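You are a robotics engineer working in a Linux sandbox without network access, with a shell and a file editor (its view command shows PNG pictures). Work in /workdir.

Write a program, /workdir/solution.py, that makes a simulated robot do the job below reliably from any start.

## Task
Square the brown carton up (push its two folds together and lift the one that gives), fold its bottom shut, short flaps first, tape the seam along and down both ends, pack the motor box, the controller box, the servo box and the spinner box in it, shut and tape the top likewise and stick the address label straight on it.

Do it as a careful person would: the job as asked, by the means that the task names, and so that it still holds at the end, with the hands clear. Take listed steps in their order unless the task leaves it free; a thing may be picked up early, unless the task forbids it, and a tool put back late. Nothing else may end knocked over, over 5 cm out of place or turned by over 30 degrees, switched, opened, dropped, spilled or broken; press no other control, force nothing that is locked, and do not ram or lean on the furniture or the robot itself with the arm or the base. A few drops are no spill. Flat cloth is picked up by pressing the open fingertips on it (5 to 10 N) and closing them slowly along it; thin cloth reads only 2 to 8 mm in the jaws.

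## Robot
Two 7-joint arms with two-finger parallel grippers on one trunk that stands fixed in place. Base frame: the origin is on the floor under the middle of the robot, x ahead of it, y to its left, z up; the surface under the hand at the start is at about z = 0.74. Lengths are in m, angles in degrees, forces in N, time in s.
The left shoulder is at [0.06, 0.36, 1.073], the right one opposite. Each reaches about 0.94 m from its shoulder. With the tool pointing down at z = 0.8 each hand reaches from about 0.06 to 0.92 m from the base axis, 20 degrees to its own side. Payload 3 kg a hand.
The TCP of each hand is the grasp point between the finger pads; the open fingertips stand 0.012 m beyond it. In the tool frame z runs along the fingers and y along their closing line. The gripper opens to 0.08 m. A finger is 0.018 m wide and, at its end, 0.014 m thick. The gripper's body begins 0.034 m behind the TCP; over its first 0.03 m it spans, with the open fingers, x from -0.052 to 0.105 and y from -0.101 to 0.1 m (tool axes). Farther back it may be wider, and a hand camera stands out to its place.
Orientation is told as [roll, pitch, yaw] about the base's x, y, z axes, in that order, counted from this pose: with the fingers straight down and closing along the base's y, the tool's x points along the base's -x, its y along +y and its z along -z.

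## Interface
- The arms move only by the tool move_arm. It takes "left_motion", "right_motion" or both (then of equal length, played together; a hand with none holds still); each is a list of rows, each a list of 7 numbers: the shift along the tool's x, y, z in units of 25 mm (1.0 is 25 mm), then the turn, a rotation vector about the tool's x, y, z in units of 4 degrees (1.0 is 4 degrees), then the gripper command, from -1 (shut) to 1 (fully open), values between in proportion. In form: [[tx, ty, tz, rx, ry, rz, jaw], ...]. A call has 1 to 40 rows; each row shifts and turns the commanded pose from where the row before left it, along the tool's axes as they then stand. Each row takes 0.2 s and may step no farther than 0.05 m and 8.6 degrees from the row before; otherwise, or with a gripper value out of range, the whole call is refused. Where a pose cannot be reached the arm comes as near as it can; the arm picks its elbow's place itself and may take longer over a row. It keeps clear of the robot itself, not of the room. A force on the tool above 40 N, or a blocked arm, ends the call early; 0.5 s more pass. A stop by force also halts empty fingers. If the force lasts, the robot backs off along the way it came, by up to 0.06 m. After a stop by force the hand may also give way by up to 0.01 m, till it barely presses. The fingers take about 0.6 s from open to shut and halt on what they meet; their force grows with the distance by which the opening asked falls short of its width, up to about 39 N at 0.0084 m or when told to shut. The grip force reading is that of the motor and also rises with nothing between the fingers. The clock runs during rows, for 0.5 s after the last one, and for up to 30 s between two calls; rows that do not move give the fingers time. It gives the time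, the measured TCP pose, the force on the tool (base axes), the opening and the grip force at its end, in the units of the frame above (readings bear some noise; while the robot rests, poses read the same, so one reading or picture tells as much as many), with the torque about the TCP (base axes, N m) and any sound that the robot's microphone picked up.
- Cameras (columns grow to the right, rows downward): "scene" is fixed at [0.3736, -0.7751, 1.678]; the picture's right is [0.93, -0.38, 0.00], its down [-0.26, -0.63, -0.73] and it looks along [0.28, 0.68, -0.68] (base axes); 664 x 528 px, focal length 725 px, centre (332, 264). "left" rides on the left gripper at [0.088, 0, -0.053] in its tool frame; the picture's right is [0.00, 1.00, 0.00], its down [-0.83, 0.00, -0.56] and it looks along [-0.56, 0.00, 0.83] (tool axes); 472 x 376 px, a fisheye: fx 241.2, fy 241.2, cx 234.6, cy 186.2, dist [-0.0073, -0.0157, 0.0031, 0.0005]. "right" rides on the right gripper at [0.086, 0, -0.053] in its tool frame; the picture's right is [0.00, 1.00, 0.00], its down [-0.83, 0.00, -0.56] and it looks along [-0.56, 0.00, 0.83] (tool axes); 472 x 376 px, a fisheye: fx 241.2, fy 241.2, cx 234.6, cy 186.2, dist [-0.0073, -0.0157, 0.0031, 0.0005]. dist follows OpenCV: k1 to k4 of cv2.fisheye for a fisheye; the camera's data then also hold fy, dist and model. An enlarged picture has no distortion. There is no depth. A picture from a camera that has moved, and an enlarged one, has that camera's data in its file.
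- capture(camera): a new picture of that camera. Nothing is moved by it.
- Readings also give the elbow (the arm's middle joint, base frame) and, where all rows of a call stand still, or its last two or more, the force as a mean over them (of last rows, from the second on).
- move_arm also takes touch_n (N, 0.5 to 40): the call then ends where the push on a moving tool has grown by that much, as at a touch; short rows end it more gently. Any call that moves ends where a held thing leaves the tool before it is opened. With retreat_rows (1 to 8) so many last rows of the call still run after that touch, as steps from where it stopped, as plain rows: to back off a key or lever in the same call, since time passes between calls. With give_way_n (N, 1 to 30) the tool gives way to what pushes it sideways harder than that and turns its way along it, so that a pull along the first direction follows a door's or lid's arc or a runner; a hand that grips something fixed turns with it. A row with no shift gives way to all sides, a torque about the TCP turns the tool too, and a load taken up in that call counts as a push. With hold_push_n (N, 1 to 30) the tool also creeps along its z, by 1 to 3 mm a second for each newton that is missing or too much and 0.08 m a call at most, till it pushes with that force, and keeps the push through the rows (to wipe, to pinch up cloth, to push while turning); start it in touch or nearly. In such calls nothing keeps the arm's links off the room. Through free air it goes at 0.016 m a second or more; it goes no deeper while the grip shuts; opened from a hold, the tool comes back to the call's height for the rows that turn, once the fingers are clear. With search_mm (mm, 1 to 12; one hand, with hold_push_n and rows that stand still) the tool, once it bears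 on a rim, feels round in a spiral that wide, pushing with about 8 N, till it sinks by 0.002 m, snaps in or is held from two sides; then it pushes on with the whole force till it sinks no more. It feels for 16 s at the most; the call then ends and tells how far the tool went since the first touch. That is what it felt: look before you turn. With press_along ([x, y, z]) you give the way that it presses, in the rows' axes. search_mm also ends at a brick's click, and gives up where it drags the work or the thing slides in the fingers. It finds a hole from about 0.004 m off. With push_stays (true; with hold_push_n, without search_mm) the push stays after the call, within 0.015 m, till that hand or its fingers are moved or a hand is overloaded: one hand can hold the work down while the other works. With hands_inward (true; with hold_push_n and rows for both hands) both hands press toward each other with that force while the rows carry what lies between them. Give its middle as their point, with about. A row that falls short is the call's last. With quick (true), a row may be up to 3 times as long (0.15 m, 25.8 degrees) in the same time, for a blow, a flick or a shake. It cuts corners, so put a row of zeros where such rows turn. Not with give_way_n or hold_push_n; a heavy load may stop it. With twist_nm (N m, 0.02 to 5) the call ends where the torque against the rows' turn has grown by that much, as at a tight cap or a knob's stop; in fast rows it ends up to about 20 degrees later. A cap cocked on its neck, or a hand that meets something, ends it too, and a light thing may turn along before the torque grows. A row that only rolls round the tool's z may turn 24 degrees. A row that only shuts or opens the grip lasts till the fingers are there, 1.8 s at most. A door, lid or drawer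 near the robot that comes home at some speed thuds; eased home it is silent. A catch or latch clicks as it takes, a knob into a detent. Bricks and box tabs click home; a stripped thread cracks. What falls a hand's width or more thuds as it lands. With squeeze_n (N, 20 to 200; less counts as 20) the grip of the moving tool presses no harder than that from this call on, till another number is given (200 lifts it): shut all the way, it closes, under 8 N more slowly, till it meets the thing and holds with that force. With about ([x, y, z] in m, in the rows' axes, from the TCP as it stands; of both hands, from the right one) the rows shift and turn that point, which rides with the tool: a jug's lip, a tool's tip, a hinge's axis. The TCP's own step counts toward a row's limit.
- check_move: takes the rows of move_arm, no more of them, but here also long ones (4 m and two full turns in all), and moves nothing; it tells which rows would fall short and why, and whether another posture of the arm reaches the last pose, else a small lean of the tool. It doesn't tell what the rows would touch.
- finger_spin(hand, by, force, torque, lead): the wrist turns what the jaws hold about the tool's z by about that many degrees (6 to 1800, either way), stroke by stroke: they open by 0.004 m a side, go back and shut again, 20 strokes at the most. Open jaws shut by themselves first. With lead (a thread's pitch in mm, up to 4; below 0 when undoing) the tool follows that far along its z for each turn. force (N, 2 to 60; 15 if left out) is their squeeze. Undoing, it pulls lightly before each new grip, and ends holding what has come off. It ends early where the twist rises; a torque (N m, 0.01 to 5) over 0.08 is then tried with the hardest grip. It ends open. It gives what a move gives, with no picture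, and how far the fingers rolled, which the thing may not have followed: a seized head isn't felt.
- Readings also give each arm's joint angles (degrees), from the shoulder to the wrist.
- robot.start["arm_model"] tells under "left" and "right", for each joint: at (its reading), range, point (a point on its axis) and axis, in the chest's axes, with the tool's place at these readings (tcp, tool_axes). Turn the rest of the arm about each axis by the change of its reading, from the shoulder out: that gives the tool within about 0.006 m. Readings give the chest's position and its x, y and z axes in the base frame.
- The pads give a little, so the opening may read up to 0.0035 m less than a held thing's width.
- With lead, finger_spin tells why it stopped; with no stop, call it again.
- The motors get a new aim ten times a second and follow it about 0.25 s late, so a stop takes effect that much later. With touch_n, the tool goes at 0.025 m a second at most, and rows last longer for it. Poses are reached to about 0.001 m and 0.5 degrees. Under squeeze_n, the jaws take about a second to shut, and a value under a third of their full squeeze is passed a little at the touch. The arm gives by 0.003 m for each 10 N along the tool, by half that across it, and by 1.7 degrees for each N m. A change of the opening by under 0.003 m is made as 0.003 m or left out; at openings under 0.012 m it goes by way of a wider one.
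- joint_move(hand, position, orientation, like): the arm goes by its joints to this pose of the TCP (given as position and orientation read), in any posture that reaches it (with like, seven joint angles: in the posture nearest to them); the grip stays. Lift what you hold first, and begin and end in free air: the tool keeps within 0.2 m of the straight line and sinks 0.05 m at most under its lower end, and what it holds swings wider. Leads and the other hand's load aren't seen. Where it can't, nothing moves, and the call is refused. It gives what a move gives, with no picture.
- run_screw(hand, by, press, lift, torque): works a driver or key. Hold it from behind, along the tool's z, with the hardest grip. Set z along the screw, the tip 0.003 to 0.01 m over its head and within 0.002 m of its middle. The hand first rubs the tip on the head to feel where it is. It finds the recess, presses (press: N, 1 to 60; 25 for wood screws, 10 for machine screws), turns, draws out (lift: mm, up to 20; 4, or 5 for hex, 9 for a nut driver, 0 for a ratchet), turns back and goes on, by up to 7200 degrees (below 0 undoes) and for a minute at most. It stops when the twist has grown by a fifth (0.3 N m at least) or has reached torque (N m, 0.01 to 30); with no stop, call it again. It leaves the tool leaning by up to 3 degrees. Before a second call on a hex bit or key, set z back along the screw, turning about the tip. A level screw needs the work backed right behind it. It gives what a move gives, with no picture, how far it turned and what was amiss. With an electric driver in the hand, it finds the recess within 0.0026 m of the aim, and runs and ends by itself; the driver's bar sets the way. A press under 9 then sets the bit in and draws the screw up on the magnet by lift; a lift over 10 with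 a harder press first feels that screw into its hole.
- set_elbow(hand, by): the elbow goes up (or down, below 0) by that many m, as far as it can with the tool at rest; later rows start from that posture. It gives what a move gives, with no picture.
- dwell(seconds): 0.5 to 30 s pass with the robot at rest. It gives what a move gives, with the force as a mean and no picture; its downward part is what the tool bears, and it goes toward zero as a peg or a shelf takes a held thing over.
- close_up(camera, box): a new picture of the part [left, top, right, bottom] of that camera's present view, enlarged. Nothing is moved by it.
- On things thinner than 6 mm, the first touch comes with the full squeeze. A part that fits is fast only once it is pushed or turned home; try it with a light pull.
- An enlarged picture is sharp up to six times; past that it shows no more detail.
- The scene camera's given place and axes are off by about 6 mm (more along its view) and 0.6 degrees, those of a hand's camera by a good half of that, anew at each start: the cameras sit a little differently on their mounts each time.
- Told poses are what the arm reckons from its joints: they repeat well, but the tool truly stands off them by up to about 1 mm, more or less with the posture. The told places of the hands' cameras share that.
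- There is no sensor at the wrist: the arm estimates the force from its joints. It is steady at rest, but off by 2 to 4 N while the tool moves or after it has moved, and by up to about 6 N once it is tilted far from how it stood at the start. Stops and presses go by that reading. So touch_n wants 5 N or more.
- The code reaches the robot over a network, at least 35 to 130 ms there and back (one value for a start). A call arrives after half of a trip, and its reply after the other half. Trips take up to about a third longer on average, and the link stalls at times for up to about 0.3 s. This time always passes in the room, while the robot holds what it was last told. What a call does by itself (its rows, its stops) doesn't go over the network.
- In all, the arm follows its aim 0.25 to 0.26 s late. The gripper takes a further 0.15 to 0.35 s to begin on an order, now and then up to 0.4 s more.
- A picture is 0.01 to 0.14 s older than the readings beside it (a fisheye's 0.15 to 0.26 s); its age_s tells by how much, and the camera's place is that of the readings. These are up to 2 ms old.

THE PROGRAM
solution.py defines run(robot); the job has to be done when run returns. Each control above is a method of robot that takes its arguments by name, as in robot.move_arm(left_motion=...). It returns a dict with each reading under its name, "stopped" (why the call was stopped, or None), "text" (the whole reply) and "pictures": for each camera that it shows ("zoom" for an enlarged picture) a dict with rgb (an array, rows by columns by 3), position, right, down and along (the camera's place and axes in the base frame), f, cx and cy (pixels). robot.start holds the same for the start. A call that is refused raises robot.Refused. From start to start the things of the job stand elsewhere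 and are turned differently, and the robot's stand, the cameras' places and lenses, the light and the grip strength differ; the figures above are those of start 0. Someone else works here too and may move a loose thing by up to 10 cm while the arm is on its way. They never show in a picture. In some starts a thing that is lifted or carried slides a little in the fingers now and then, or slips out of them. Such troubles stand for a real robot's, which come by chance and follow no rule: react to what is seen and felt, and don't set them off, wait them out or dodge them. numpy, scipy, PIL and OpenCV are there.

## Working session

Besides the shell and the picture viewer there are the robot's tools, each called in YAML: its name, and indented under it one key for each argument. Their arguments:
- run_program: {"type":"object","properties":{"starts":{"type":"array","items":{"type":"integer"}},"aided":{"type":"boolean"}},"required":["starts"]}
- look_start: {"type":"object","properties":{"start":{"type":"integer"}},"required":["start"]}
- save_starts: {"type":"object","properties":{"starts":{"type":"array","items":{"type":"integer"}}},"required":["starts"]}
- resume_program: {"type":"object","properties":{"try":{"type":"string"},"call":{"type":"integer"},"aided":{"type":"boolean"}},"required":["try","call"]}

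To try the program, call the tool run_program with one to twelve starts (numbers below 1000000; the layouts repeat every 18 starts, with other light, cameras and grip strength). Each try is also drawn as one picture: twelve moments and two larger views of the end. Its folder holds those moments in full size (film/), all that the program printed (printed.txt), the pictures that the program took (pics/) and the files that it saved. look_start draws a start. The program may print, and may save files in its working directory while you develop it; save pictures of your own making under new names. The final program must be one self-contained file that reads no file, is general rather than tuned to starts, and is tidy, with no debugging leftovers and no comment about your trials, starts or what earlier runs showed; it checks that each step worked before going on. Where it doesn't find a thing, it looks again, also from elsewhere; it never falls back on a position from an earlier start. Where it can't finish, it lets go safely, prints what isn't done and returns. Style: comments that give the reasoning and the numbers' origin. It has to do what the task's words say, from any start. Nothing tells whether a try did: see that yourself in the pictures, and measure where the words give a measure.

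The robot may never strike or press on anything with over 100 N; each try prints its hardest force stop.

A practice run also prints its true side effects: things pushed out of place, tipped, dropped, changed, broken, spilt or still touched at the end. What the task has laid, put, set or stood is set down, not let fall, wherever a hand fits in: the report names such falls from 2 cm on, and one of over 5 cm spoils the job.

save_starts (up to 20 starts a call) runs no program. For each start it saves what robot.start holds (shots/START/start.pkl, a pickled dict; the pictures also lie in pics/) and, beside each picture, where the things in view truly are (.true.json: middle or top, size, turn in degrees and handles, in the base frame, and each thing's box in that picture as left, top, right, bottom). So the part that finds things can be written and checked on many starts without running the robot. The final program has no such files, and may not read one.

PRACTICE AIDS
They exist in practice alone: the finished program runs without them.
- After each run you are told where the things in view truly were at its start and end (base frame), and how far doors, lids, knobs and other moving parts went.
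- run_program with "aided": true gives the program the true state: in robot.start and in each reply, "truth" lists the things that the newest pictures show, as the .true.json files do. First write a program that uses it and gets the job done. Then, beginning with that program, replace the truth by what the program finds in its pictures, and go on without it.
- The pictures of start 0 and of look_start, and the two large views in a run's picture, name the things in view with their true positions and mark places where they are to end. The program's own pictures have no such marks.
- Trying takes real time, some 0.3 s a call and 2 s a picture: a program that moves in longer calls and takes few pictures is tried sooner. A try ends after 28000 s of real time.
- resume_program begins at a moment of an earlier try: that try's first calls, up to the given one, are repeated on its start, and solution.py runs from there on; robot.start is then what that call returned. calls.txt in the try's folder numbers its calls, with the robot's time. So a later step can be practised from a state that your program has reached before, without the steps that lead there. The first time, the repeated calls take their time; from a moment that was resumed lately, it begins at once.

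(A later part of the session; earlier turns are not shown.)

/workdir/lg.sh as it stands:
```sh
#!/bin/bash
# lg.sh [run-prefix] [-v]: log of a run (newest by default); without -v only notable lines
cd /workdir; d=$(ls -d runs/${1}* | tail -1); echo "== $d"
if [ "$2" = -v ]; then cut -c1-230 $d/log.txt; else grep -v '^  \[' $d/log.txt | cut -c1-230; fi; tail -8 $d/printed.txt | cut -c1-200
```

```bash
cd /workdir && cat src/3_sight.py src/5_strokes.py
```

```text
# ======================================================================================
# Sight: things are found by their colour and measured by fitting their outline
# ======================================================================================

# Hue range and least saturation of each colour, with the grey table balanced to white.
# The ranges lie round the things' hues: card 32, tape 26, boxes 49, 149, 217 and 3.
COLOURS = {'card': (15, 41, 0.22), 'yellow': (41, 70, 0.4), 'green': (100, 185, 0.08),
           'blue': (195, 240, 0.22), 'red': (-25, 13, 0.3), 'slate': (190, 250, 0.07)}
# Where a hand camera sits and how it is turned (tool frame), from the robot's description.
CAMERA_AT = vec(0.087, 0, -0.053)
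CAMERA_AXES = frame(vec(-0.56, 0, 0.83), Y)
RIM = 48   # points round each face of a shape


def sample(image, uv):
    """An image's values at points (..., 2) between its pixels."""
    points = np.asarray(uv, np.float32)
    grid = points.reshape(-1, points.shape[-2], 2)
    values = cv2.remap(np.asarray(image, np.float32), grid, None, cv2.INTER_LINEAR,
                       borderMode=cv2.BORDER_REPLICATE)
    return values.reshape(points.shape[:-1])


def signed_distance(mask):
    """Pixels from a mask's outline, negative inside."""
    inside = cv2.distanceTransform(mask.astype(np.uint8), cv2.DIST_L2, 0)
    outside = cv2.distanceTransform((~mask).astype(np.uint8), cv2.DIST_L2, 0)
    return np.where(mask, 0.5 - inside, outside - 0.5).clip(-200, 200)


def outlines(mask):
    return cv2.findContours(mask.astype(np.uint8), cv2.RETR_EXTERNAL, cv2.CHAIN_APPROX_NONE)[0]


class Picture:
    """A hand camera's picture, with the camera's corrected place and the picture's colours."""

    def __init__(self, data, tool, mount, white):
        self.data, self.tool = data, tool
        # mount is the camera's error on the hand: a shift and a turn, in the tool frame.
        swing = Rotation.from_rotvec(tool.R @ mount[3:], degrees=True).as_matrix()
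        self.position = data['position'] + tool.R @ mount[:3]
        self.axes = swing @ np.column_stack([data['right'], data['down'], data['along']])
        self.f, self.centre = data['f'], vec(data['cx'], data['cy'])
        self.lens = None
        if data.get('model') == 'fisheye':
            angles = np.linspace(0, 1.5, 300)
            self.lens = angles, angles * np.polyval([*data['dist'][::-1], 1], angles ** 2)

        rgb = cv2.GaussianBlur(np.asarray(data['rgb'], np.float32), (0, 0), 0.8) / white
        self.shape = rgb.shape[:2]
        self.value = rgb.mean(-1)
        # The 0.08 keeps the grain of dark pixels from counting as colour.
        warm = (rgb[..., 0] - rgb[..., 1:].mean(-1)) / (self.value + 0.08)
        green = cos(30) * (rgb[..., 1] - rgb[..., 2]) / (self.value + 0.08)
        self.hue = (np.degrees(np.arctan2(green, warm)) + 60) % 360 - 60
        self.saturation = np.hypot(warm, green)

        # Rays that cross the fingers' plane outside the jaws, or the gripper's body, show
        # the hand itself; those over 58 degrees off the axis show the lens's black rim.
        rays = self.rays(np.dstack(np.mgrid[:self.shape[0], :self.shape[1]][::-1]))
        local, eye = rays @ tool.R, (self.position - tool.p) @ tool.R
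        _, y, z = np.moveaxis(eye + local * (eye[0] / np.maximum(-local[..., :1], 1e-6)), -1, 0)
        self.seen = ~(((z < TIP + 0.008) & (np.abs(y) > tool.jaw / 2 - 0.006)) | (z < -0.028))
        self.seen &= local @ CAMERA_AXES[:, 2] > cos(58)
        self.seen[[0, -1]] = self.seen[:, [0, -1]] = False

    def project(self, points):
        local = (points - self.position) @ self.axes
        if self.lens is None:
            return self.centre + self.f * local[..., :2] / np.maximum(local[..., 2:], 0.01)
        off = np.linalg.norm(local[..., :2], axis=-1, keepdims=True) + 1e-9
        radius = np.interp(np.arctan2(off, local[..., 2:]), *self.lens)
        return self.centre + self.f * radius * local[..., :2] / off

    def rays(self, uv):
        flat = (uv - self.centre) / self.f
        off = np.linalg.norm(flat, axis=-1, keepdims=True) + 1e-9
        angle = np.arctan(off) if self.lens is None else np.interp(off, *self.lens[::-1])
        return np.concatenate([flat / off * np.sin(angle), np.cos(angle)], -1) @ self.axes.T

    def on_level(self, uv, z):
        """Where the rays through these pixels come down to height z."""
        rays = self.rays(uv)
        return self.position + rays * (z - self.position[2]) / np.minimum(rays[..., 2:], -0.01)

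    def coloured(self, colour):
        low, high, least = COLOURS[colour]
        saturation = self.saturation * ((self.hue > low) & (self.hue < high) & self.seen)
        # Edges are blurred: they lie where the colour has fallen to about 0.4 of that beside them.
        beside = cv2.dilate(saturation.astype(np.float32), np.ones((9, 9)))
        return (saturation > 0.4 * beside) & (beside > least)

    def mask(self, colour, distance):
        """The patches of a colour (or of given pixels), with print and stripes filled in."""
        pixels = self.coloured(colour) if isinstance(colour, str) else colour
        size = int(0.011 * self.f / distance) | 1
        mask = cv2.medianBlur(pixels.astype(np.uint8), 3)
        mask = cv2.morphologyEx(mask, cv2.MORPH_CLOSE,
                                cv2.getStructuringElement(cv2.MORPH_ELLIPSE, (size, size)))
        return cv2.drawContours(mask, outlines(mask), -1, 1, -1) > 0

    def draw(self, faces):
        """The mask that a shape (faces, points, 3) would leave."""
        mask = np.zeros(self.shape, np.uint8)
        for face in (self.project(faces).clip(-2000, 2000) * 16).round().astype(np.int32):
            cv2.fillPoly(mask, [face], 1, shift=4)
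        return mask > 0

    def cover(self, faces, mask):
        """The share of a shape that lies on a mask."""
        drawn = self.draw(faces)
        return np.count_nonzero(drawn & mask) / max(np.count_nonzero(drawn), 1)

    def match(self, faces, mask):
        """How well a shape and the patches that it touches cover each other, from 0 to 1."""
        drawn = self.draw(faces)
        count, patches = cv2.connectedComponents(mask.astype(np.uint8))
        touched = np.bincount(patches[drawn], minlength=count) > 0
        touched[0] = False
        # What cannot be seen counts half against it.
        either = ((touched[patches] | drawn) & self.seen).sum() + (drawn & ~self.seen).sum() / 2
        return (drawn & mask & self.seen).sum() / max(either, 1)

    def agreement(self, faces, mask):
        """The share of a shape's outline that lies within 3 mm of the mask's, from 0 to 1.

        Unlike match, it suffers little when something of the same colour shows behind."""
        distance = np.linalg.norm(faces.mean((0, 1)) - self.position)
        found = outlines(self.mask(self.draw(faces), distance))
        if not found:
            return 0.0
        u, v = np.vstack(found)[:, 0].T
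        seen = cv2.erode(self.seen.astype(np.uint8), np.ones((5, 5)))[v, u] > 0
        near = np.abs(signed_distance(mask)[v, u]) < 1 + 0.003 * self.f / distance
        return (near & seen).sum() / (seen.sum() + (~seen).sum() / 2)


def outline_at(mask):
    """A function that gives, at pixels uv, the distance from a mask's outline and its slope."""
    field = cv2.GaussianBlur(signed_distance(mask), (0, 0), 0.7)
    down, across = np.gradient(cv2.GaussianBlur(field, (0, 0), 1.5))
    return lambda uv: (sample(field, uv), np.stack([sample(across, uv), sample(down, uv)], -1))


def fit(guess, spread, views, slack=0.016):
    """Adjust parameters till each shape's outline lies on that of its mask.

    views holds (picture, mask, function from parameters to faces); spread says how far each
    parameter may be off. Points farther than slack from the mask's outline count less, and
    slack shrinks to 2 mm, so that hidden or merged parts end up with no say."""
    guess, spread = np.array(guess, float), np.array(spread, float)
    found = [outline_at(mask) for _, mask, _ in views]
    x = guess.copy()
    for scale in np.maximum(slack * 0.75 ** np.arange(14), 0.002):
        rows, misses = [np.eye(len(x))], [(x - guess) / spread]
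        for (picture, _, shape), observed in zip(views, found):
            faces = shape(x)
            uv = picture.project(faces)
            depth, outward = outline_at(picture.draw(faces))(uv)
            miss, slope = observed(uv)
            # Points count that are on the shape's outline, in view, and face as the mask's edge.
            seen = sample(cv2.erode(picture.seen.astype(np.uint8), np.ones((5, 5))), uv) > 0.99
            use = (depth > -1.5) & seen & ((outward * slope).sum(-1) > 0.2)
            if not use.any():
                continue
            metres = np.linalg.norm(faces[use] - picture.position, axis=1) / picture.f
            miss = miss[use] * metres
            moved = np.array([picture.project(shape(x + d)[use]) - uv[use]
                              for d in np.diag(spread) / 1000]) * 1000
            # A mask may be a little too fat or thin all round; that must not shift the fit.
            if scale < 0.004:
                miss -= np.clip(np.median(miss), -0.001, 0.001)
            weight = 1 / (1 + (miss / scale) ** 2) / (2 * scale)
            rows.append((moved * slope[use]).sum(-1).T * (metres * weight)[:, None])
            misses.append(miss * weight)
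        x -= spread * np.linalg.lstsq(np.vstack(rows), np.concatenate(misses), rcond=None)[0]
    return x


# ---- shapes, as arrays (faces, points round each face, 3) ----

def quads(corners):
    """Faces from their corners (faces, 4, 3). Points keep off the corners, which blur."""
    corners = np.asarray(corners, float)
    t = np.linspace(0.02, 0.98, RIM // 4)[:, None]
    sides = corners[:, :, None] * (1 - t) + np.roll(corners, -1, 1)[:, :, None] * t
    return sides.reshape(-1, RIM, 3)


UNIT_CUBE = quads([np.roll([[a, b, end] for a, b in ((-1, -1), (1, -1), (1, 1), (-1, 1))], axis, 1)
                   for axis in range(3) for end in (-1, 1)])


def cuboid(block):
    return block.centre + (UNIT_CUBE * block.half) @ block.R.T


def disc(centre, radius):
    angles = np.linspace(0, 360, RIM, endpoint=False)
    return (centre + radius * np.column_stack([cos(angles), sin(angles), 0 * angles]))[None]


def search(pictures, colour, shapes, near):
    """The best match of any of the shapes among the patches of a colour in the pictures.

    Each shape is given about its middle; near = (point, radius) limits where it may be.
    Returns (match, index of the shape, place), with match 0 where there is nothing."""
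    best = (0.0, None, None)
    for picture in pictures:
        mask = picture.mask(colour, picture.position[2] - TABLE)
        tries = []
        for outline in outlines(mask):
            moments = cv2.moments(outline)
            if moments['m00'] < 60:
                continue
            for index, shape in enumerate(shapes):
                middle = picture.on_level(vec(moments['m10'], moments['m01']) / moments['m00'],
                                          shape[..., 2].mean())
                if np.linalg.norm(middle[:2] - near[0][:2]) < near[1]:
                    place = max(((*middle[:2], yaw) for yaw in range(0, 360, 8)),
                                key=lambda place: picture.cover(placed(shape, place), mask))
                    tries.append((picture.match(placed(shape, place), mask), index, place))
        for _, index, place in sorted(tries, reverse=True)[:3]:
            def shape_at(x, shape=shapes[index]):
                return placed(shape, x)
            place = fit(place, (0.05, 0.05, 30), [(picture, mask, shape_at)])
            best = max(best, (picture.match(shape_at(place), mask), index, place),
                       key=lambda found: found[0])
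    return best


# ======================================================================================
# Strokes: the hands' poses, each about the middle of the thing that it works on
# ======================================================================================

LOW_FOLD = -0.185     # x of the flat carton's fold that stays on the table
HINGE = 0.04          # x of the crease about which the other fold swings up,
SHORT_WALL = 0.15     # and the length of that swing's arm


def raised(pose, height):
    return shifted(pose, height * Z)


def backed(pose, distance):
    return shifted(pose, -distance * pose.R[:, 2])


def fingertips(place, R, jaw):
    """The pose that has the middle between the fingertips at a place."""
    return Pose(place - TIP * R[:, 2], R, jaw)


def stop_pose(lean, push):
    """Left fingertips as a stop on the table, push m into the low fold, leaning away from it."""
    R = turn(Y, -lean) @ DOWN
    front, heel = R @ vec(-HALF_FINGER, 0, TIP), R @ vec(HALF_FINGER, 0, TIP)
    return Pose(vec(LOW_FOLD + push - front[0], 0, TABLE + 0.0025 - heel[2]), R, 0.03)


def fold_pose(angle, push):
    """The open right hand astride the other fold, with the short wall raised by angle.

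    The outer finger leans by 12 degrees, so that its tip hooks under the fold's edge. It
    reaches 5 mm down the edge at first, as the table allows no more, and 11 mm later."""
    R = turn(Z, 90) @ turn(X, 12) @ DOWN
    fold = vec(HINGE + SHORT_WALL * cos(angle), 0, TABLE + 0.007 + SHORT_WALL * sin(angle))
    depth = np.interp(angle, (0, 40), (0.005, 0.011))
    tip = fold - depth * vec(min(sin(12) / cos(12), cos(angle) / sin(angle)), 0, 1)
    return Pose(tip + R @ vec(0, OPEN / 2, -TIP) - push * X, R, OPEN)


def side_pose(hand, middle, half, pitch, jaw, roll=0.0):
    """A hand that points inward along y and down by pitch, its fingers' edge half from middle."""
    up = turn(Y, roll) @ Z
    R = frame(-SIDE[hand] * cos(pitch) * Y - sin(pitch) * up, up)
    return fingertips(middle + SIDE[hand] * (half + HALF_FINGER * abs(sin(pitch))) * Y, R, jaw)


# Rolling the carton between both hands about y: the height of the grip at the start, in the
# air and at the end, half the width gripped, the opening, and roll and pitch at start and end.
Roll = namedtuple('Roll', 'heights half jaw rolls pitches')
# From lying on a long wall to standing on its top flaps, held by the short walls' middles.
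STAND_UP = Roll((TABLE + OUTER_WIDE, 0.905, RIM_ON_FLAPS - WALL / 2 + 0.002), OUTER_LONG, 0.045,
                (0, 90), (22, 22))
# From there onto its taped bottom, held 20 mm toward the open top so that the hands end
# clear of the table. At the end the cameras are uppermost, and allow a pitch of 30 at most.
TURN_OVER = Roll((RIM_ON_FLAPS - WALL / 2 - 0.02, 0.92, TABLE + 0.075), OUTER_WIDE, 0.07,
                 (-180, 0), (38, 30))


def roll_pose(hand, roll, height, share, out):
    """A hand's pose after this share of a roll, out m off the wall."""
    angle, pitch = (np.interp(share, (0, 1), ends) for ends in (roll.rolls, roll.pitches))
    return side_pose(hand, height * Z, roll.half + out, pitch * cos(angle), roll.jaw, angle)


def roll_stroke(hand, roll):
    """The parts of a roll: come down, grip, lift and roll, set down, let go, leave."""
    start, air, end = roll.heights
    squeeze = -0.005   # into each wall: about 10 N, enough to carry the carton by friction
    return [[roll_pose(hand, roll, *values) for values in part] for part in (
        [(start + 0.16, 0, 0.05), (start + 0.04, 0, 0.025), (start, 0, 0.012)],
        [(start, 0, squeeze)],
        [(air, share, squeeze) for share in np.linspace(0, 1, 31)],
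        [(end, 1, squeeze)],
        [(end, 1, 0.008)],
        [(end + 0.03, 1, 0.04)])]


# Ways of the fingers over the flaps, as (inward from the crease, up from it).
# The short flaps spring back by nearly half, so they are creased right down to their walls.
SHORT_FLAP_IN = [(-0.03, 0.13), (-0.03, 0.05), (0, 0.05), (0.01, 0.047), (0.02, 0.04), (0.025, 0.03),
                 (0.025, -0.022), (0.022, -0.03), (0.005, -0.03)]
SHORT_FLAP_OUT = [(0.025, -0.02), (0.025, 0.03), (0.01, 0.13)]
LONG_FLAP_IN = [(-0.02, 0.048), (0.005, 0.055), (0.022, 0.05), (0.033, 0.04), (0.04, 0.028),
                (0.045, 0.018), (0.05, 0.005)]
FROM_BESIDE = [(-0.06, 0.17), (-0.05, 0.04)]
FROM_BENEATH = [(-0.1, 0.17), (-0.095, 0.0), (-0.06, -0.002), (-0.052, 0.015), (-0.04, 0.034)]
LONG_FLAP_OUT = [(0.03, 0.035), (0, 0.06), (-0.06, 0.16)]
SPREAD = -75   # bent out to 137 degrees, the long flaps come back to this
SPREAD_IN = [(0.033, 0.13), (0.033, 0.054), (0.021, 0.054), (-0.0045, 0.049), (-0.032, 0.034),
             (-0.05, 0.018), (-0.055, 0.002), (-0.053, -0.018), (-0.046, -0.032), (-0.038, -0.041)]
SPREAD_OUT = [(-0.055, -0.02), (-0.06, 0.0), (-0.055, 0.04), (-0.07, 0.18)]


def short_flap_stroke(hand, carton, way):
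    """An upright, open hand astride a short wall; the right one takes the end at +x.

    On a sheared carton the hands work toward its sharp corners, which draws it square. Where
    spread long flaps allow it, the left hand leans out of the right forearm's way."""
    end = -SIDE[hand]
    lean = 12 if hand == 'left' and carton.long[0] < -20 else 0
    R = turn(X, -lean) @ turn(Z, 90) @ DOWN
    aside = np.clip(0.0015 * carton.shear, -0.018, 0.018)
    return at(carton.place, [fingertips(vec(end * (HALF_LONG - inward + OPEN / 2), end * aside,
                                            carton.rim - SHORT_DROP + up), R, OPEN)
                             for inward, up in way])


def long_flap_stroke(hand, carton, way):
    return at(carton.place, [side_pose(hand, (carton.rim + up) * Z, HALF_WIDE - inward, 30, 0.07)
                             for inward, up in way])


def spread_stroke(hand, carton, way):
    """The fingers' lower edge draws a long flap outward."""
    R = side_pose(hand, 0 * Z, 0, 45, OPEN).R
    return at(carton.place, [Pose(vec(0, SIDE[hand] * (HALF_WIDE - BOARD / 2 - inward), carton.rim + up)
                                  - R @ vec(-HALF_FINGER, 0, TIP), R, OPEN) for inward, up in way])


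def hold_both_flaps(carton, height):
    """The left hand with a finger on each long flap, leaning away from the far end.

    The fingers close in as the flaps go down, where a lighter push keeps them shut."""
    return at(carton.place, [fingertips(vec(-0.07, 0, top_of(carton) + 0.004 + height),
                                        turn(Y, -25) @ DOWN, OPEN if height > 0.02 else 0.045)])[0]


def hold_left_flap(carton, height):
    """The left hand on its own side's flap, clear of the gun's way along the seam."""
    return at(carton.place, [side_pose('left', (top_of(carton) + 0.007 + height) * Z,
                                       0.05 + max(height - 0.02, 0), 37, OPEN)])[0]


# The gun's roller as (x, up from the top), and the handle's angle: 90 is upright, 0 points to -x.
# The tape sticks where the roller presses it with 4 N or more.
# Sideways the upright gun is soft in the jaws: 14 mm into the far wall make 5 to 6 N.
FAR_WALL = OUTER_LONG + ROLLER - 0.014
GUN_READY = [(0.15, 0.1, 88), (FAR_WALL + 0.034, 0.03, 88), (FAR_WALL + 0.034, -0.046, 88)]
GUN_FAR_END = [(FAR_WALL, -0.046, 88), (FAR_WALL, -0.008, 88)]
# The roller has to be wholly above the top before it moves in, or it catches the flaps' ends.
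GUN_FAR_EDGE = [(OUTER_LONG, 0.003, 88), (OUTER_LONG + 0.001, 0.013, 88),
                (OUTER_LONG - 0.008, 0.0145, 88), (OUTER_LONG - 0.008, 0.0145, 100)]
GUN_TOP = [(x, ROLLER - 0.003, 100) for x in (OUTER_LONG - 0.008, OUTER_LONG - 0.05, 0.01 - OUTER_LONG)]
# At over 20 degrees the gun's frame would catch on the near wall.
GUN_NEAR_EDGE = [(-OUTER_LONG + 0.004, 0.019, 100), (-OUTER_LONG - 0.012, 0.016, 12),
                 (-OUTER_LONG - 0.017, 0.004, 12), (-OUTER_LONG - 0.017, -0.012, 12)]
# The blade cuts only tape that spans freely, so the gun goes on down off the wall and then tilts.
NEAR_WALL = -OUTER_LONG - ROLLER
GUN_CUT = [(NEAR_WALL - 0.005, up, angle) for up, angle in
           ((-0.042, 25), (-0.071, 35), (-0.071, 46), (-0.071, 50), (-0.071, 53), (-0.071, 56))]
GUN_AWAY = [(-OUTER_LONG - 0.045, -0.07, 52), (-OUTER_LONG - 0.09, 0.07, 52)]
# Spheres that cover the held gun (tool frame): handle, roll and nose.
GUN_SPHERES = vec(*[[*DOWN @ (vec(x, y, 0.769) - GUN_GRIP), radius] for x, y, radius in (
    (-0.17, -0.025, 0.02), (-0.135, -0.025, 0.02), (0.022, 0.022, 0.036), (-0.022, 0.022, 0.036),
    (0.022, -0.022, 0.036), (-0.022, -0.022, 0.036), (0.065, -0.033, 0.035), (0.098, -0.052, 0.03))])
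# The roller in the tool frame, with the gun gripped as meant.
ROLLER_IN_HAND = Pose(DOWN @ (GUN_ROLLER - GUN_GRIP), np.eye(3))


def gun_stroke(carton, way, grip=ROLLER_IN_HAND):
    """The right hand's poses for a way of the roller; the gun turns about the roller."""
    points = [way[0]]
    for a, b in zip(way, way[1:]):
        points += [*np.linspace(a, b, int(abs(b[2] - a[2]) / 4) + 2)[1:]]
    poses = []
    for x, up, angle in points:
        R = frame(Y, vec(-cos(angle), 0, sin(angle))) @ grip.R.T
        poses.append(Pose(vec(x, 0, top_of(carton) + up) - R @ grip.p, R, 0.0))
    return at(carton.place, poses)


# The gripper's body is 0.2 m long in a carton of 0.22 m, and the short flaps need 75 mm at each
# end, so the boxes go in two stacks across the middle. For each: its y there, the box that it
# goes on, whether the jaws span its length, how far from its middle toward the hand's camera
# (that is, -y) it is held, and how far below its top.
# The servo box passes the controller box with 7 mm to spare if both touch their walls, so they
# are aimed 1 mm into them. It is held high, since the hand's back comes down on that stack.
Slot = namedtuple('Slot', 'y below lengthwise offset depth')
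SLOTS = {'motor box': Slot(0.031, None, False, 0.029, 0.006),
         'controller box': Slot(0.029, 'motor box', False, 0.028, 0.006),
         'servo box': Slot(-0.0525, None, True, -0.014, 0.0),
         'spinner box': Slot(-0.051, 'servo box', False, -0.005, 0.006)}
CARTON_FLOOR = TABLE + BOARD


def box_pose(slot, foot, height, jaw):
    """The hand on a box that stands at the origin, with the jaws along x.

    It leans by 15 degrees, which keeps its camera above the carton's rim."""
    return Pose(vec(0, -slot.offset, foot + height - slot.depth),
                frame(vec(0, -sin(15), -cos(15)), -Y), jaw)


def label_pose(x, y, z, pitch, side, jaw):
    """Fingertips at a place, one above the other, pointing along +x and down by pitch."""
    return fingertips(vec(x, y, z), frame(vec(cos(pitch), 0, -sin(pitch)), side * Y), jaw)


def peel_stroke(side):
    """Come round the label's free edge; pinch it, bent up in line with the jaws; peel it up.

    The jaws' plane passes 4 mm above the feeder's hard lip, so the pinch lifts the label off it."""
    x, z = -0.029, LABEL_Z + 0.0135
    return ([label_pose(x + dx, 0, z + dz, 35, side, 0.03)
             for dx, dz in ((-0.05, 0.13), (-0.04, -0.005), (-0.02, -0.009), (0, -0.008))],
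            [label_pose(x + dx, 0, z + dz, 35, side, 0)
             for dx, dz in ((0, 0), (-0.005, 0.01), (-0.02, 0.035), (-0.06, 0.1))])


LABEL_ASIDE = 0.04   # the leaflet shows the label on one long flap, lengthwise and centred


def stick_stroke(carton, side):
    """Swing the label down about its far end; free the fingers from it; leave."""
    def about_end(angle, radius=0.072):
        return label_pose(LABEL_LENGTH / 2 - radius * cos(angle), LABEL_ASIDE,
                          top_of(carton) + radius * sin(angle), 50, side, 0)
    down = [raised(about_end(57), 0.09), raised(about_end(57), 0.005),
            *map(about_end, (57, 48, 40, 30, 20, 12, 9))]
    # The upper finger lifts off while the lower one, on the glue, stays and then slides back.
    opened = shifted(down[-1], 0.007 * vec(sin(50), 0, cos(50)), 0.014)
    free = [opened, shifted(opened, vec(-0.02, 0, 0.002)), shifted(opened, vec(-0.05, 0, 0.04))]
    return at(carton.place, down), at(carton.place, free)
```

```bash
cd /workdir && cat src/dev.py devrun.py; cat st.py; ls runs | tail -8
```

```text
# ---------------- development hooks (not part of the final file) ----------------
import pickle, base64, time as _time, traceback
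np.set_printoptions(precision=4,suppress=True,linewidth=200)
_log=open('log.txt','w')
def print(*a): _log.write(' '.join(str(x) for x in a)+'\n'); _log.flush()
class DEV: n=0; truth={}; known={}; verbose=False; old={}; shots=[]; tag=''; base=0
def _angtxt():
    d={''.join(w[0] for w in n[13:].replace('back','kack').split()[:2]):round(t['now']) for n,t in sorted(DEV.truth.items()) if 'now' in t}
    d.update({'C':f"{','.join(str(round(x*1000)) for x in t['centre'])},y{t['yaw']:.0f},t{t['tilt']}" for n,t in DEV.truth.items() if n=='brown carton'})
    old=DEV.old; DEV.old={**old,**d}
    return ' '.join(f'{k}={v}' for k,v in d.items() if old.get(k,0)!=v and k not in('kw','rw'))
DEV.was={}; DEV.inhand={}
def _moves(s):
    out=''
    for n,t in DEV.truth.items():
        if not('box' in n or n in('red tape gun','address label','label feeder','leaflet')) or 'centre' not in t: continue
        c=vec(*t['centre']); k=n.split()[-1 if 'box' not in n else 0]
        h=next((h for h in SIDE if s.aim[h].jaw==0 and s.width(h)>0.01 and np.linalg.norm(s.pose(h).p-c)<(0.09 if k=='gun' else 0.05)),None)
        if h:
            P=s.pose(h); r=(c-P.p)@P.R*1000
            if k not in DEV.inhand or np.linalg.norm(r-DEV.inhand[k])>1.8: out+=f" {k}@{h[0]}({r[0]:.0f},{r[1]:.0f},{r[2]:.0f})"; DEV.inhand[k]=r
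            DEV.was[k]=None; continue
        DEV.inhand.pop(k,None); w=DEV.was.get(k,(c,t.get('yaw',0)))
        if w is None or np.linalg.norm(w[0]-c)>0.0025 or abs(wrap(w[1]-t.get('yaw',0)))>3:
            near=min(np.linalg.norm(s.pose(h).p-c) for h in SIDE)
            out+=f" {'JUMP ' if w is not None and near>0.09 and np.linalg.norm(w[0]-c)>0.012 else ''}{k}({c[0]*1000:.0f},{c[1]*1000:.0f},{c[2]*1000:.0f},y{t.get('yaw',0):.0f},t{t.get('tilt')})"; DEV.was[k]=(c,t.get('yaw',0))
        else: DEV.was[k]=w
    return out
_call=Arms.call
def _logged(s,control,**a):
    DEV.n+=1
    try: r=_call(s,control,**a)
    except Exception as e:
        print(f'[{DEV.n}] {control} REFUSED',str(e)[:300]); raise
    if 'truth' in r: DEV.truth={t['name']:t for t in r['truth']}; DEV.known.update(DEV.truth)
    if control in('capture','close_up'):
        for d in r['pictures'].values():
            h=a['camera']; d=dict(d); d['rgb']=cv2.imencode('.png',d['rgb'])[1]
            with open('shots.pkl','ab') as f: pickle.dump(dict(n=DEV.n,tag=DEV.tag,hand=h,data=d,pose=tuple(s.pose(h)) if h in SIDE else None,truth=dict(DEV.truth)),f)
        return r
    f=lambda v,d=0:','.join(f'{x:.{d}f}' for x in v)
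    hs=[h for h in SIDE if h+'_motion' in a or a.get('hand')==h]
    extra=[l[:200] for l in r['text'].split('\n') if not l.startswith(('time_s','left_','right_','chest','left joints allow','right joints allow','hardest press','stops so far','stopped in'))]
    t=f"[{DEV.n}]{control[0]}"+''.join(f" {h[0].upper()} {f(s.pose(h).p*1000)} F{f(s.force(h))} w{s.width(h)*1000:.0f}"+(f" q{f(s.joints(h))}" if control=='joint_move' or r['stopped'] else '') for h in hs)
    mv=_moves(s)
    print(('' if extra or r['stopped'] or 'JUMP' in mv else '  ')+t,('STOP '+r['stopped'][:200]) if r['stopped'] else '',*extra,'|',_angtxt()+mv)
    return r
Arms.call=_logged
def dev_start(robot):
    DEV.truth={t['name']:t for t in robot.start.get('truth',[])}; DEV.known.update(DEV.truth)
TRUE={'flat':'brown carton','gun':'red tape gun','label':'address label'}
def true_place(n):
    t=DEV.known.get(TRUE.get(n,n))
    if not t: return None
    y=t['yaw']+(90 if n=='label' else 0); c=vec(*t['centre'])+turn(Z,y)@{'flat':vec(0.075,0,0),'gun':vec(0.035,0.007,0)}.get(n,vec(0,0,0))
    return vec(c[0],c[1],y)
_spot=Eyes.spot
def _spot2(s,n,pics,*a):
    m,x=_spot(s,n,pics,*a); t=true_place(n)
    print(f'spot {n} {m:.2f}','' if x is None else x.round(3),'' if x is None or t is None else f"err {(x[0]-t[0])*1000:.1f},{(x[1]-t[1])*1000:.1f},{wrap(x[2]-t[2],90 if 'box' in n else 360):.1f}")
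    return m,x
Eyes.spot=_spot2

def _true_carton():
    k=DEV.known; g=lambda n:k.get('brown carton '+n,{}).get('now',np.nan)
    f,b=k.get('brown carton'),k.get('brown carton back wall')
    if not f or not b: return None
    return (vec(*f['centre'])+vec(*b['centre']))/2,f['yaw'],g('left wall'),[round(g(f'{w} {e} flap')) for e in('bottom','top') for w in('right','left','back','front') if not np.isnan(g(f'{w} {e} flap'))]
_measure=Eyes.measure
def _measure2(s,*a,**k):
    m,c=_measure(s,*a,**k); t=_true_carton()
    print(f'carton {m:.2f}',c.place.round(3),f'sh{c.shear:.0f}',np.round(c.short),np.round(c.long),'' if t is None else f"err {(c.place[0]-t[0][0])*1000:.1f},{(c.place[1]-t[0][1])*1000:.1f},{wrap(c.place[2]-t[1],180):.1f} true lw{t[2]:.0f} {t[3]}")
    return m,c
Eyes.measure=_measure2
_unm=Eyes.unmoved
def _unm2(s,*a):
    r=_unm(s,*a)
    if not r: print('MOVED?',a[0],a[2])
    return r
Eyes.unmoved=_unm2
_lab=Eyes.label_on
def _lab2(s,c,e):
    r=_lab(s,c,e); t=DEV.known.get('address label'); print('label_on',r,t and (t['centre'],t['yaw'],t.get('tilt')))
    return r
Eyes.label_on=_lab2
_unt=Eyes.untaped
def _unt2(s,c):
    r=_unt(s,c); print('untaped',r); return r
Eyes.untaped=_unt2
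# dev driver: STOP = index of the last step to run; RESUME = pickled state (base64) or None
DEFAULTS={'job.meant':None,'job.held':{},'job.label_side':None,'eyes.views':[]}
def _state(job,i):
    a,e=job.arms,job.eyes
    d=dict(i=i,n=DEV.n,known=DEV.known,job={k:v for k,v in job.__dict__.items() if k not in('arms','eyes')},
           arms={k:v for k,v in a.__dict__.items() if k not in('robot','reading')},
           eyes={k:v for k,v in e.__dict__.items() if k not in('arms','first','views')},
           first={h:({k:v for k,v in p.data.items() if k!='rgb'},p.tool) for h,p in e.first.items()})
    def plain(o):
        if isinstance(o,tuple) and hasattr(o,'_fields'): return ('__nt__',type(o).__name__,[plain(x) for x in o])
        if isinstance(o,dict): return {k:plain(v) for k,v in o.items()}
        if isinstance(o,(list,tuple)): return type(o)(plain(x) for x in o)
        return o
    import zlib
    open(f'state_{i:02d}.b64','w').write(base64.b64encode(zlib.compress(pickle.dumps(plain(d)))).decode())
def _restore(robot,text):
    import zlib
    def rich(o):
        if isinstance(o,tuple) and len(o)==3 and isinstance(o[0],str) and o[0]=='__nt__': return globals()[o[1]](*[rich(x) for x in o[2]])
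        if isinstance(o,dict): return {k:rich(v) for k,v in o.items()}
        if isinstance(o,(list,tuple)): return type(o)(rich(x) for x in o)
        return o
    d=rich(pickle.loads(zlib.decompress(base64.b64decode(text))))
    job=Job.__new__(Job); a=job.arms=Arms.__new__(Arms); e=job.eyes=Eyes.__new__(Eyes)
    for k,v in globals().get('DEFAULTS',{}).items(): setattr({'job':job,'arms':a,'eyes':e}[k.split('.')[0]],k.split('.')[1],v)
    job.__dict__.update(d['job']); a.__dict__.update(d['arms']); e.__dict__.update(d['eyes'])
    a.robot=robot; a.reading=robot.start; e.arms=a
    e.first={h:Picture({**data,'rgb':np.zeros((376,472,3))},tool,np.zeros(6),np.ones(3)) for h,(data,tool) in d['first'].items()}
    DEV.n=d['n']; DEV.known=d['known']
    if job.carton: e.enter_carton(job.carton)
    return job,d['i']
def run(robot):
    global ATTEMPTS; ATTEMPTS=TRIES
    job,first=_restore(robot,RESUME) if RESUME else (Job(robot),0)
    dev_start(robot); t0=_time.time()
    for i,(what,step) in enumerate(job.steps()):
        if i<first: continue
        _state(job,i)
        if i>STOP: break
        DEV.tag=what; print(f'== {i} {what} (after call {DEV.n}, t={job.arms.reading["time_s"]}, real {_time.time()-t0:.0f})')
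        try: job.attempt(step) if hasattr(job,'attempt') else step()
        except Exception as t:
            print('FAILED',repr(t),'' if isinstance(t,Trouble) else traceback.format_exc()[-900:])
            if hasattr(job,'let_go'): job.let_go()
            break
        if i==0:
            pickle.dump(DEV.known,open('known0.pkl','wb')); print('wall',round(job.arms.room['left wall'].centre[1]-0.1,3))
            for h in SIDE: print('mount',h,job.eyes.mount[h]*[1e3,1e3,1e3,1,1,1])
    pickle.dump(DEV.known,open('known.pkl','wb'))
    print('END',DEV.n,job.arms.reading['time_s'],f'real {_time.time()-t0:.0f}')
# offline: a Job restored from a run's saved state, on the fake robot (joints from the log's last line if given)
from dry import *
import off
def restore(run,step):
    src=open('devrun.py').read(); ns=vars(off)
    class DEV: pass
    ns['DEV']=DEV; ns['base64']=base64; exec(src[:src.index('def run(robot)')],ns)
    r=Fake(); d=sorted(glob.glob(f'runs/{run}*'))[0]
    job,_=ns['_restore'](r,open(f'{d}/state_{step:02d}.b64').read()); r.arms=job.arms; r.skip=None
    a,e=job.arms,job.eyes
    for h in SIDE:
        r.q[h]=a.postures(h,[a.aim[h]])[1][0,0]; r.cmd[h]=r.fk(h)
    a.reading=r.reply()
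    e.glance=e.zoom=lambda *k:None; e.unmoved=lambda *k:True; e.spot=lambda n,*k:(1.0,e.places[n]); off.fit_carton=lambda c,p:(1.0,c)
    a.press=lambda h,way,f,reach,must=True:a.nudge(h,way*0.005)
    return job,r
056_start15
057_start15
058_start15
059_start15
060_start15
061_start15
062_start15
063_start15
```

```bash
cd /workdir && ./lg.sh 063 -v | tail -48 | cut -c1-150; cat runs/063_start15/calls.txt | tail -5; cat off.py | head -60
```

```text
  [643]m L 561,31,865 F3,-1,6 w0  | C=576,-90,790,y170,t90 motor(591,17,762,y-9,t0) controller(589,13,793,y171,t0) label(602,26,851,y-100,t1)
  [644]m L 565,30,866 F-2,-1,-2 w14  | C=578,-91,790,y171,t90 label@l(2,18,33)
  [645]d  |  label(600,26,852,y-99,t17)
  [646]m L 546,33,868 F2,-1,-1 w14  |  label(598,26,840,y-99,t1)
  [647]m L 516,38,906 F1,-2,-1 w14  | 
  [648]j L 632,75,953 F0,-3,-2 w14 q4,20,28,117,-67,40,26  | 
  [649]j L 659,93,972 F1,1,-0 w14 q10,25,20,101,-32,58,26  | 
  [650]j L 638,37,1008 F0,1,1 w14 q16,30,13,85,4,75,26  | 
  [651]d  | 
label_on [ 0.0043  0.0412 -0.1936] ([0.598, 0.026, 0.84], -99.0, 1)
== 18 press the label down (after call 652, t=1022.5, real 551)
  [653]j L 638,38,1008 F-0,1,1 w14 q16,30,13,85,4,75,26  | 
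  [654]d  | 
label_on [ 0.0043  0.0411 -0.1962] ([0.598, 0.026, 0.84], -99.0, 1)
  [656]j L 628,20,912 F-0,1,0 w14 q30,30,1,101,-0,50,22  | 
  [657]m L 628,21,914 F0,1,1 w20  | 
  [658]m L 628,20,868 F1,-2,1 w20  | 
  [659]m L 627,21,856 F0,-1,1 w20  | 
  [660]m L 628,20,854 F1,-1,2 w20  | 
  [661]m L 627,20,852 F-0,-0,5 w20  | 
  [662]m L 627,20,852 F-2,1,8 w20  | 
  [663]m L 627,21,870 F-1,-2,-2 w20  | 
  [664]m L 598,26,868 F1,-1,0 w20  | 
  [665]m L 598,26,856 F-0,-1,2 w20  | 
  [666]m L 598,26,853 F2,-1,3 w20  | 
  [667]m L 598,26,853 F-0,0,5 w20  | 
  [668]m L 598,26,852 F-2,1,10 w20  | 
  [669]m L 598,26,852 F-2,2,11 w20  | 
  [670]m L 598,26,868 F1,0,0 w20  | 
  [671]m L 568,30,868 F1,-1,0 w20  | 
  [672]m L 568,30,856 F1,-1,0 w20  | 
  [673]m L 568,31,854 F1,-2,1 w20  | 
  [674]m L 568,31,853 F-1,-0,6 w20  | 
  [675]m L 568,31,853 F-2,0,8 w20  | 
  [676]m L 568,31,853 F-2,1,10 w20  | 
  [677]m L 568,30,869 F0,-0,-2 w20  | 
  [678]m L 568,31,928 F1,-0,-2 w20  | 
  [679]j L 642,38,1007 F1,-1,0 w20 q24,30,2,84,8,76,23  | 
  [680]d  | 
label_on [ 0.004   0.0412 -0.1591] ([0.598, 0.026, 0.84], -99.0, 0)
label [ 0.004   0.0412 -0.1591]
== 19 take the hands clear (after call 681, t=1048.5, real 914)
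  [682]j L 576,203,1093 F-0,-1,-1 w20 q18,0,-2,114,4,70,14  | 
  [683]j L 449,331,1100 F1,-2,0 w20 q4,-29,0,143,-0,66,4  | 
  [684]m L 450,329,1100 F2,-1,0 w20  | 
  [685]j R 450,-330,1100 F2,-1,-1 w60 q4,-29,0,143,0,66,4  | 
  [686]m R 450,-329,1100 F1,-1,-2 w60  | 
END 686 1055.4 real 916
682 1050.4 s joint_move
683 1052.2 s joint_move
684 1053.4 s move_arm
685 1054.2 s joint_move
686 1055.4 s move_arm
# offline helpers: exec the src parts, load pictures
import glob,pickle,json,os,time
for f in sorted(glob.glob('/workdir/src/[0-9]*.py')): exec(compile(open(f).read(),f,'exec'))
np.set_printoptions(precision=4,suppress=True,linewidth=200)
from lay import layout
def white_of(rgb):
    g=np.asarray(rgb,float)[40:240,90:380].reshape(-1,3); g=g[g.mean(1)>np.median(g.mean(1))]; return np.median(g,0)
def start_pics(i):
    s=pickle.load(open(f'/workdir/shots/{i}/start.pkl','rb')); out={}
    for h in SIDE:
        R=Rotation.from_euler('xyz',s[h+'_orientation'],degrees=True).as_matrix()@DOWN
        out[h]=Picture(s['pictures'][h],Pose(vec(*s[h+'_position']),R,0.08),np.zeros(6),white_of(s['pictures'][h]['rgb']))
    return out
def shots(run):
    out=[]
    with open(sorted(glob.glob(f'/workdir/runs/{run}*'))[0]+'/shots.pkl','rb') as f:
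        while True:
            try: s=pickle.load(f)
            except EOFError: return out
            s['data']['rgb']=cv2.imdecode(s['data']['rgb'],1); out.append(s)
def overlay(p,*faces,mask=None,k=2):
    im=cv2.resize(np.ascontiguousarray(p.data['rgb'][...,::-1]),None,fx=k,fy=k,interpolation=cv2.INTER_CUBIC)
    if mask is not None: cv2.drawContours(im,[(o*k+k//2) for o in outlines(mask)],-1,(255,0,255),1)
    cv2.drawContours(im,[o*k for o in outlines(p.seen)],-1,(255,255,0),1)
    for F in faces:
        for f in p.project(F): cv2.polylines(im,[(((f+0.5)*k-0.5).clip(-3000,3000)*16).astype(np.int32)],True,(0,255,0),1,cv2.LINE_AA,4)
    return im
def sheet(ims,cols,scale=1,out='/workdir/v/a.png'):
    H=max(i.shape[0] for i in ims); W=max(i.shape[1] for i in ims)
    ims=[cv2.copyMakeBorder(i,0,H-i.shape[0],0,W-i.shape[1],0) for i in ims]; ims+=[ims[0]*0]*(-len(ims)%cols)
    im=np.vstack([np.hstack(ims[k:k+cols]) for k in range(0,len(ims),cols)])
    cv2.imwrite(out,cv2.resize(im,None,fx=scale,fy=scale,interpolation=cv2.INTER_AREA))
class FA:
    def __init__(s): s.room={}
def fake_eyes():
    e=Eyes.__new__(Eyes); e.arms=FA(); e.places={}; e.sizes={n:b.size for n,b in BOXES.items()}; return e
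def run_pics(run,mounts=True):
    "shots of a run as Pictures (with the mounts that its log reports)"
    d=sorted(glob.glob(f'/workdir/runs/{run}*'))[0]; mount={h:np.zeros(6) for h in SIDE}
    lines=list(open(d+'/log.txt'))
    if not any(l.startswith('mount') for l in lines):
        for f in sorted(glob.glob(f'/workdir/runs/*_start{d.split("start")[-1]}/log.txt')):
            if f<d: lines+=[l for l in open(f) if l.startswith('mount')]
    for l in lines:
        if l.startswith('mount') and mounts: mount[l.split()[1]]=np.array(l[l.index('[')+1:l.index(']')].split(),float)*[1e-3,1e-3,1e-3,1,1,1]
    white={h:white_of(cv2.imread(glob.glob(f'/workdir/runs/*_start{d.split("start")[-1]}/pics/000_{h}.png')[0])[...,::-1]) for h in SIDE}
    S=shots(run)
    for s in S:
        if s['hand'] in SIDE: s['pic']=Picture(s['data'],Pose(*s['pose']),mount[s['hand']],white[s['hand']])
    return S
TRUE={'flat':'brown carton','gun':'red tape gun','label':'address label'}
def true_place(T,n):
    t=T.get(TRUE.get(n,n))
    if not t: return None
    y=t['yaw']+(90 if n=='label' else 0); c=vec(*t['centre'])+turn(Z,y)@{'flat':vec(0.075,0,0),'gun':vec(0.035,0.007,0)}.get(n,vec(0,0,0))
    return vec(c[0],c[1],y)
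def true_carton(T,rim):
    f,b=T['brown carton'],T['brown carton back wall']; g=lambda n:T.get('brown carton '+n,{}).get('now',0)
    c=(vec(*f['centre'])+vec(*b['centre']))/2; e='bottom' if rim==RIM_ON_FLAPS else 'top'
    return Carton(vec(c[0],c[1],f['yaw']),rim,90-g('left wall'),(g(f'right {e} flap'),g(f'left {e} flap')),(g(f'back {e} flap'),g(f'front {e} flap')))
```

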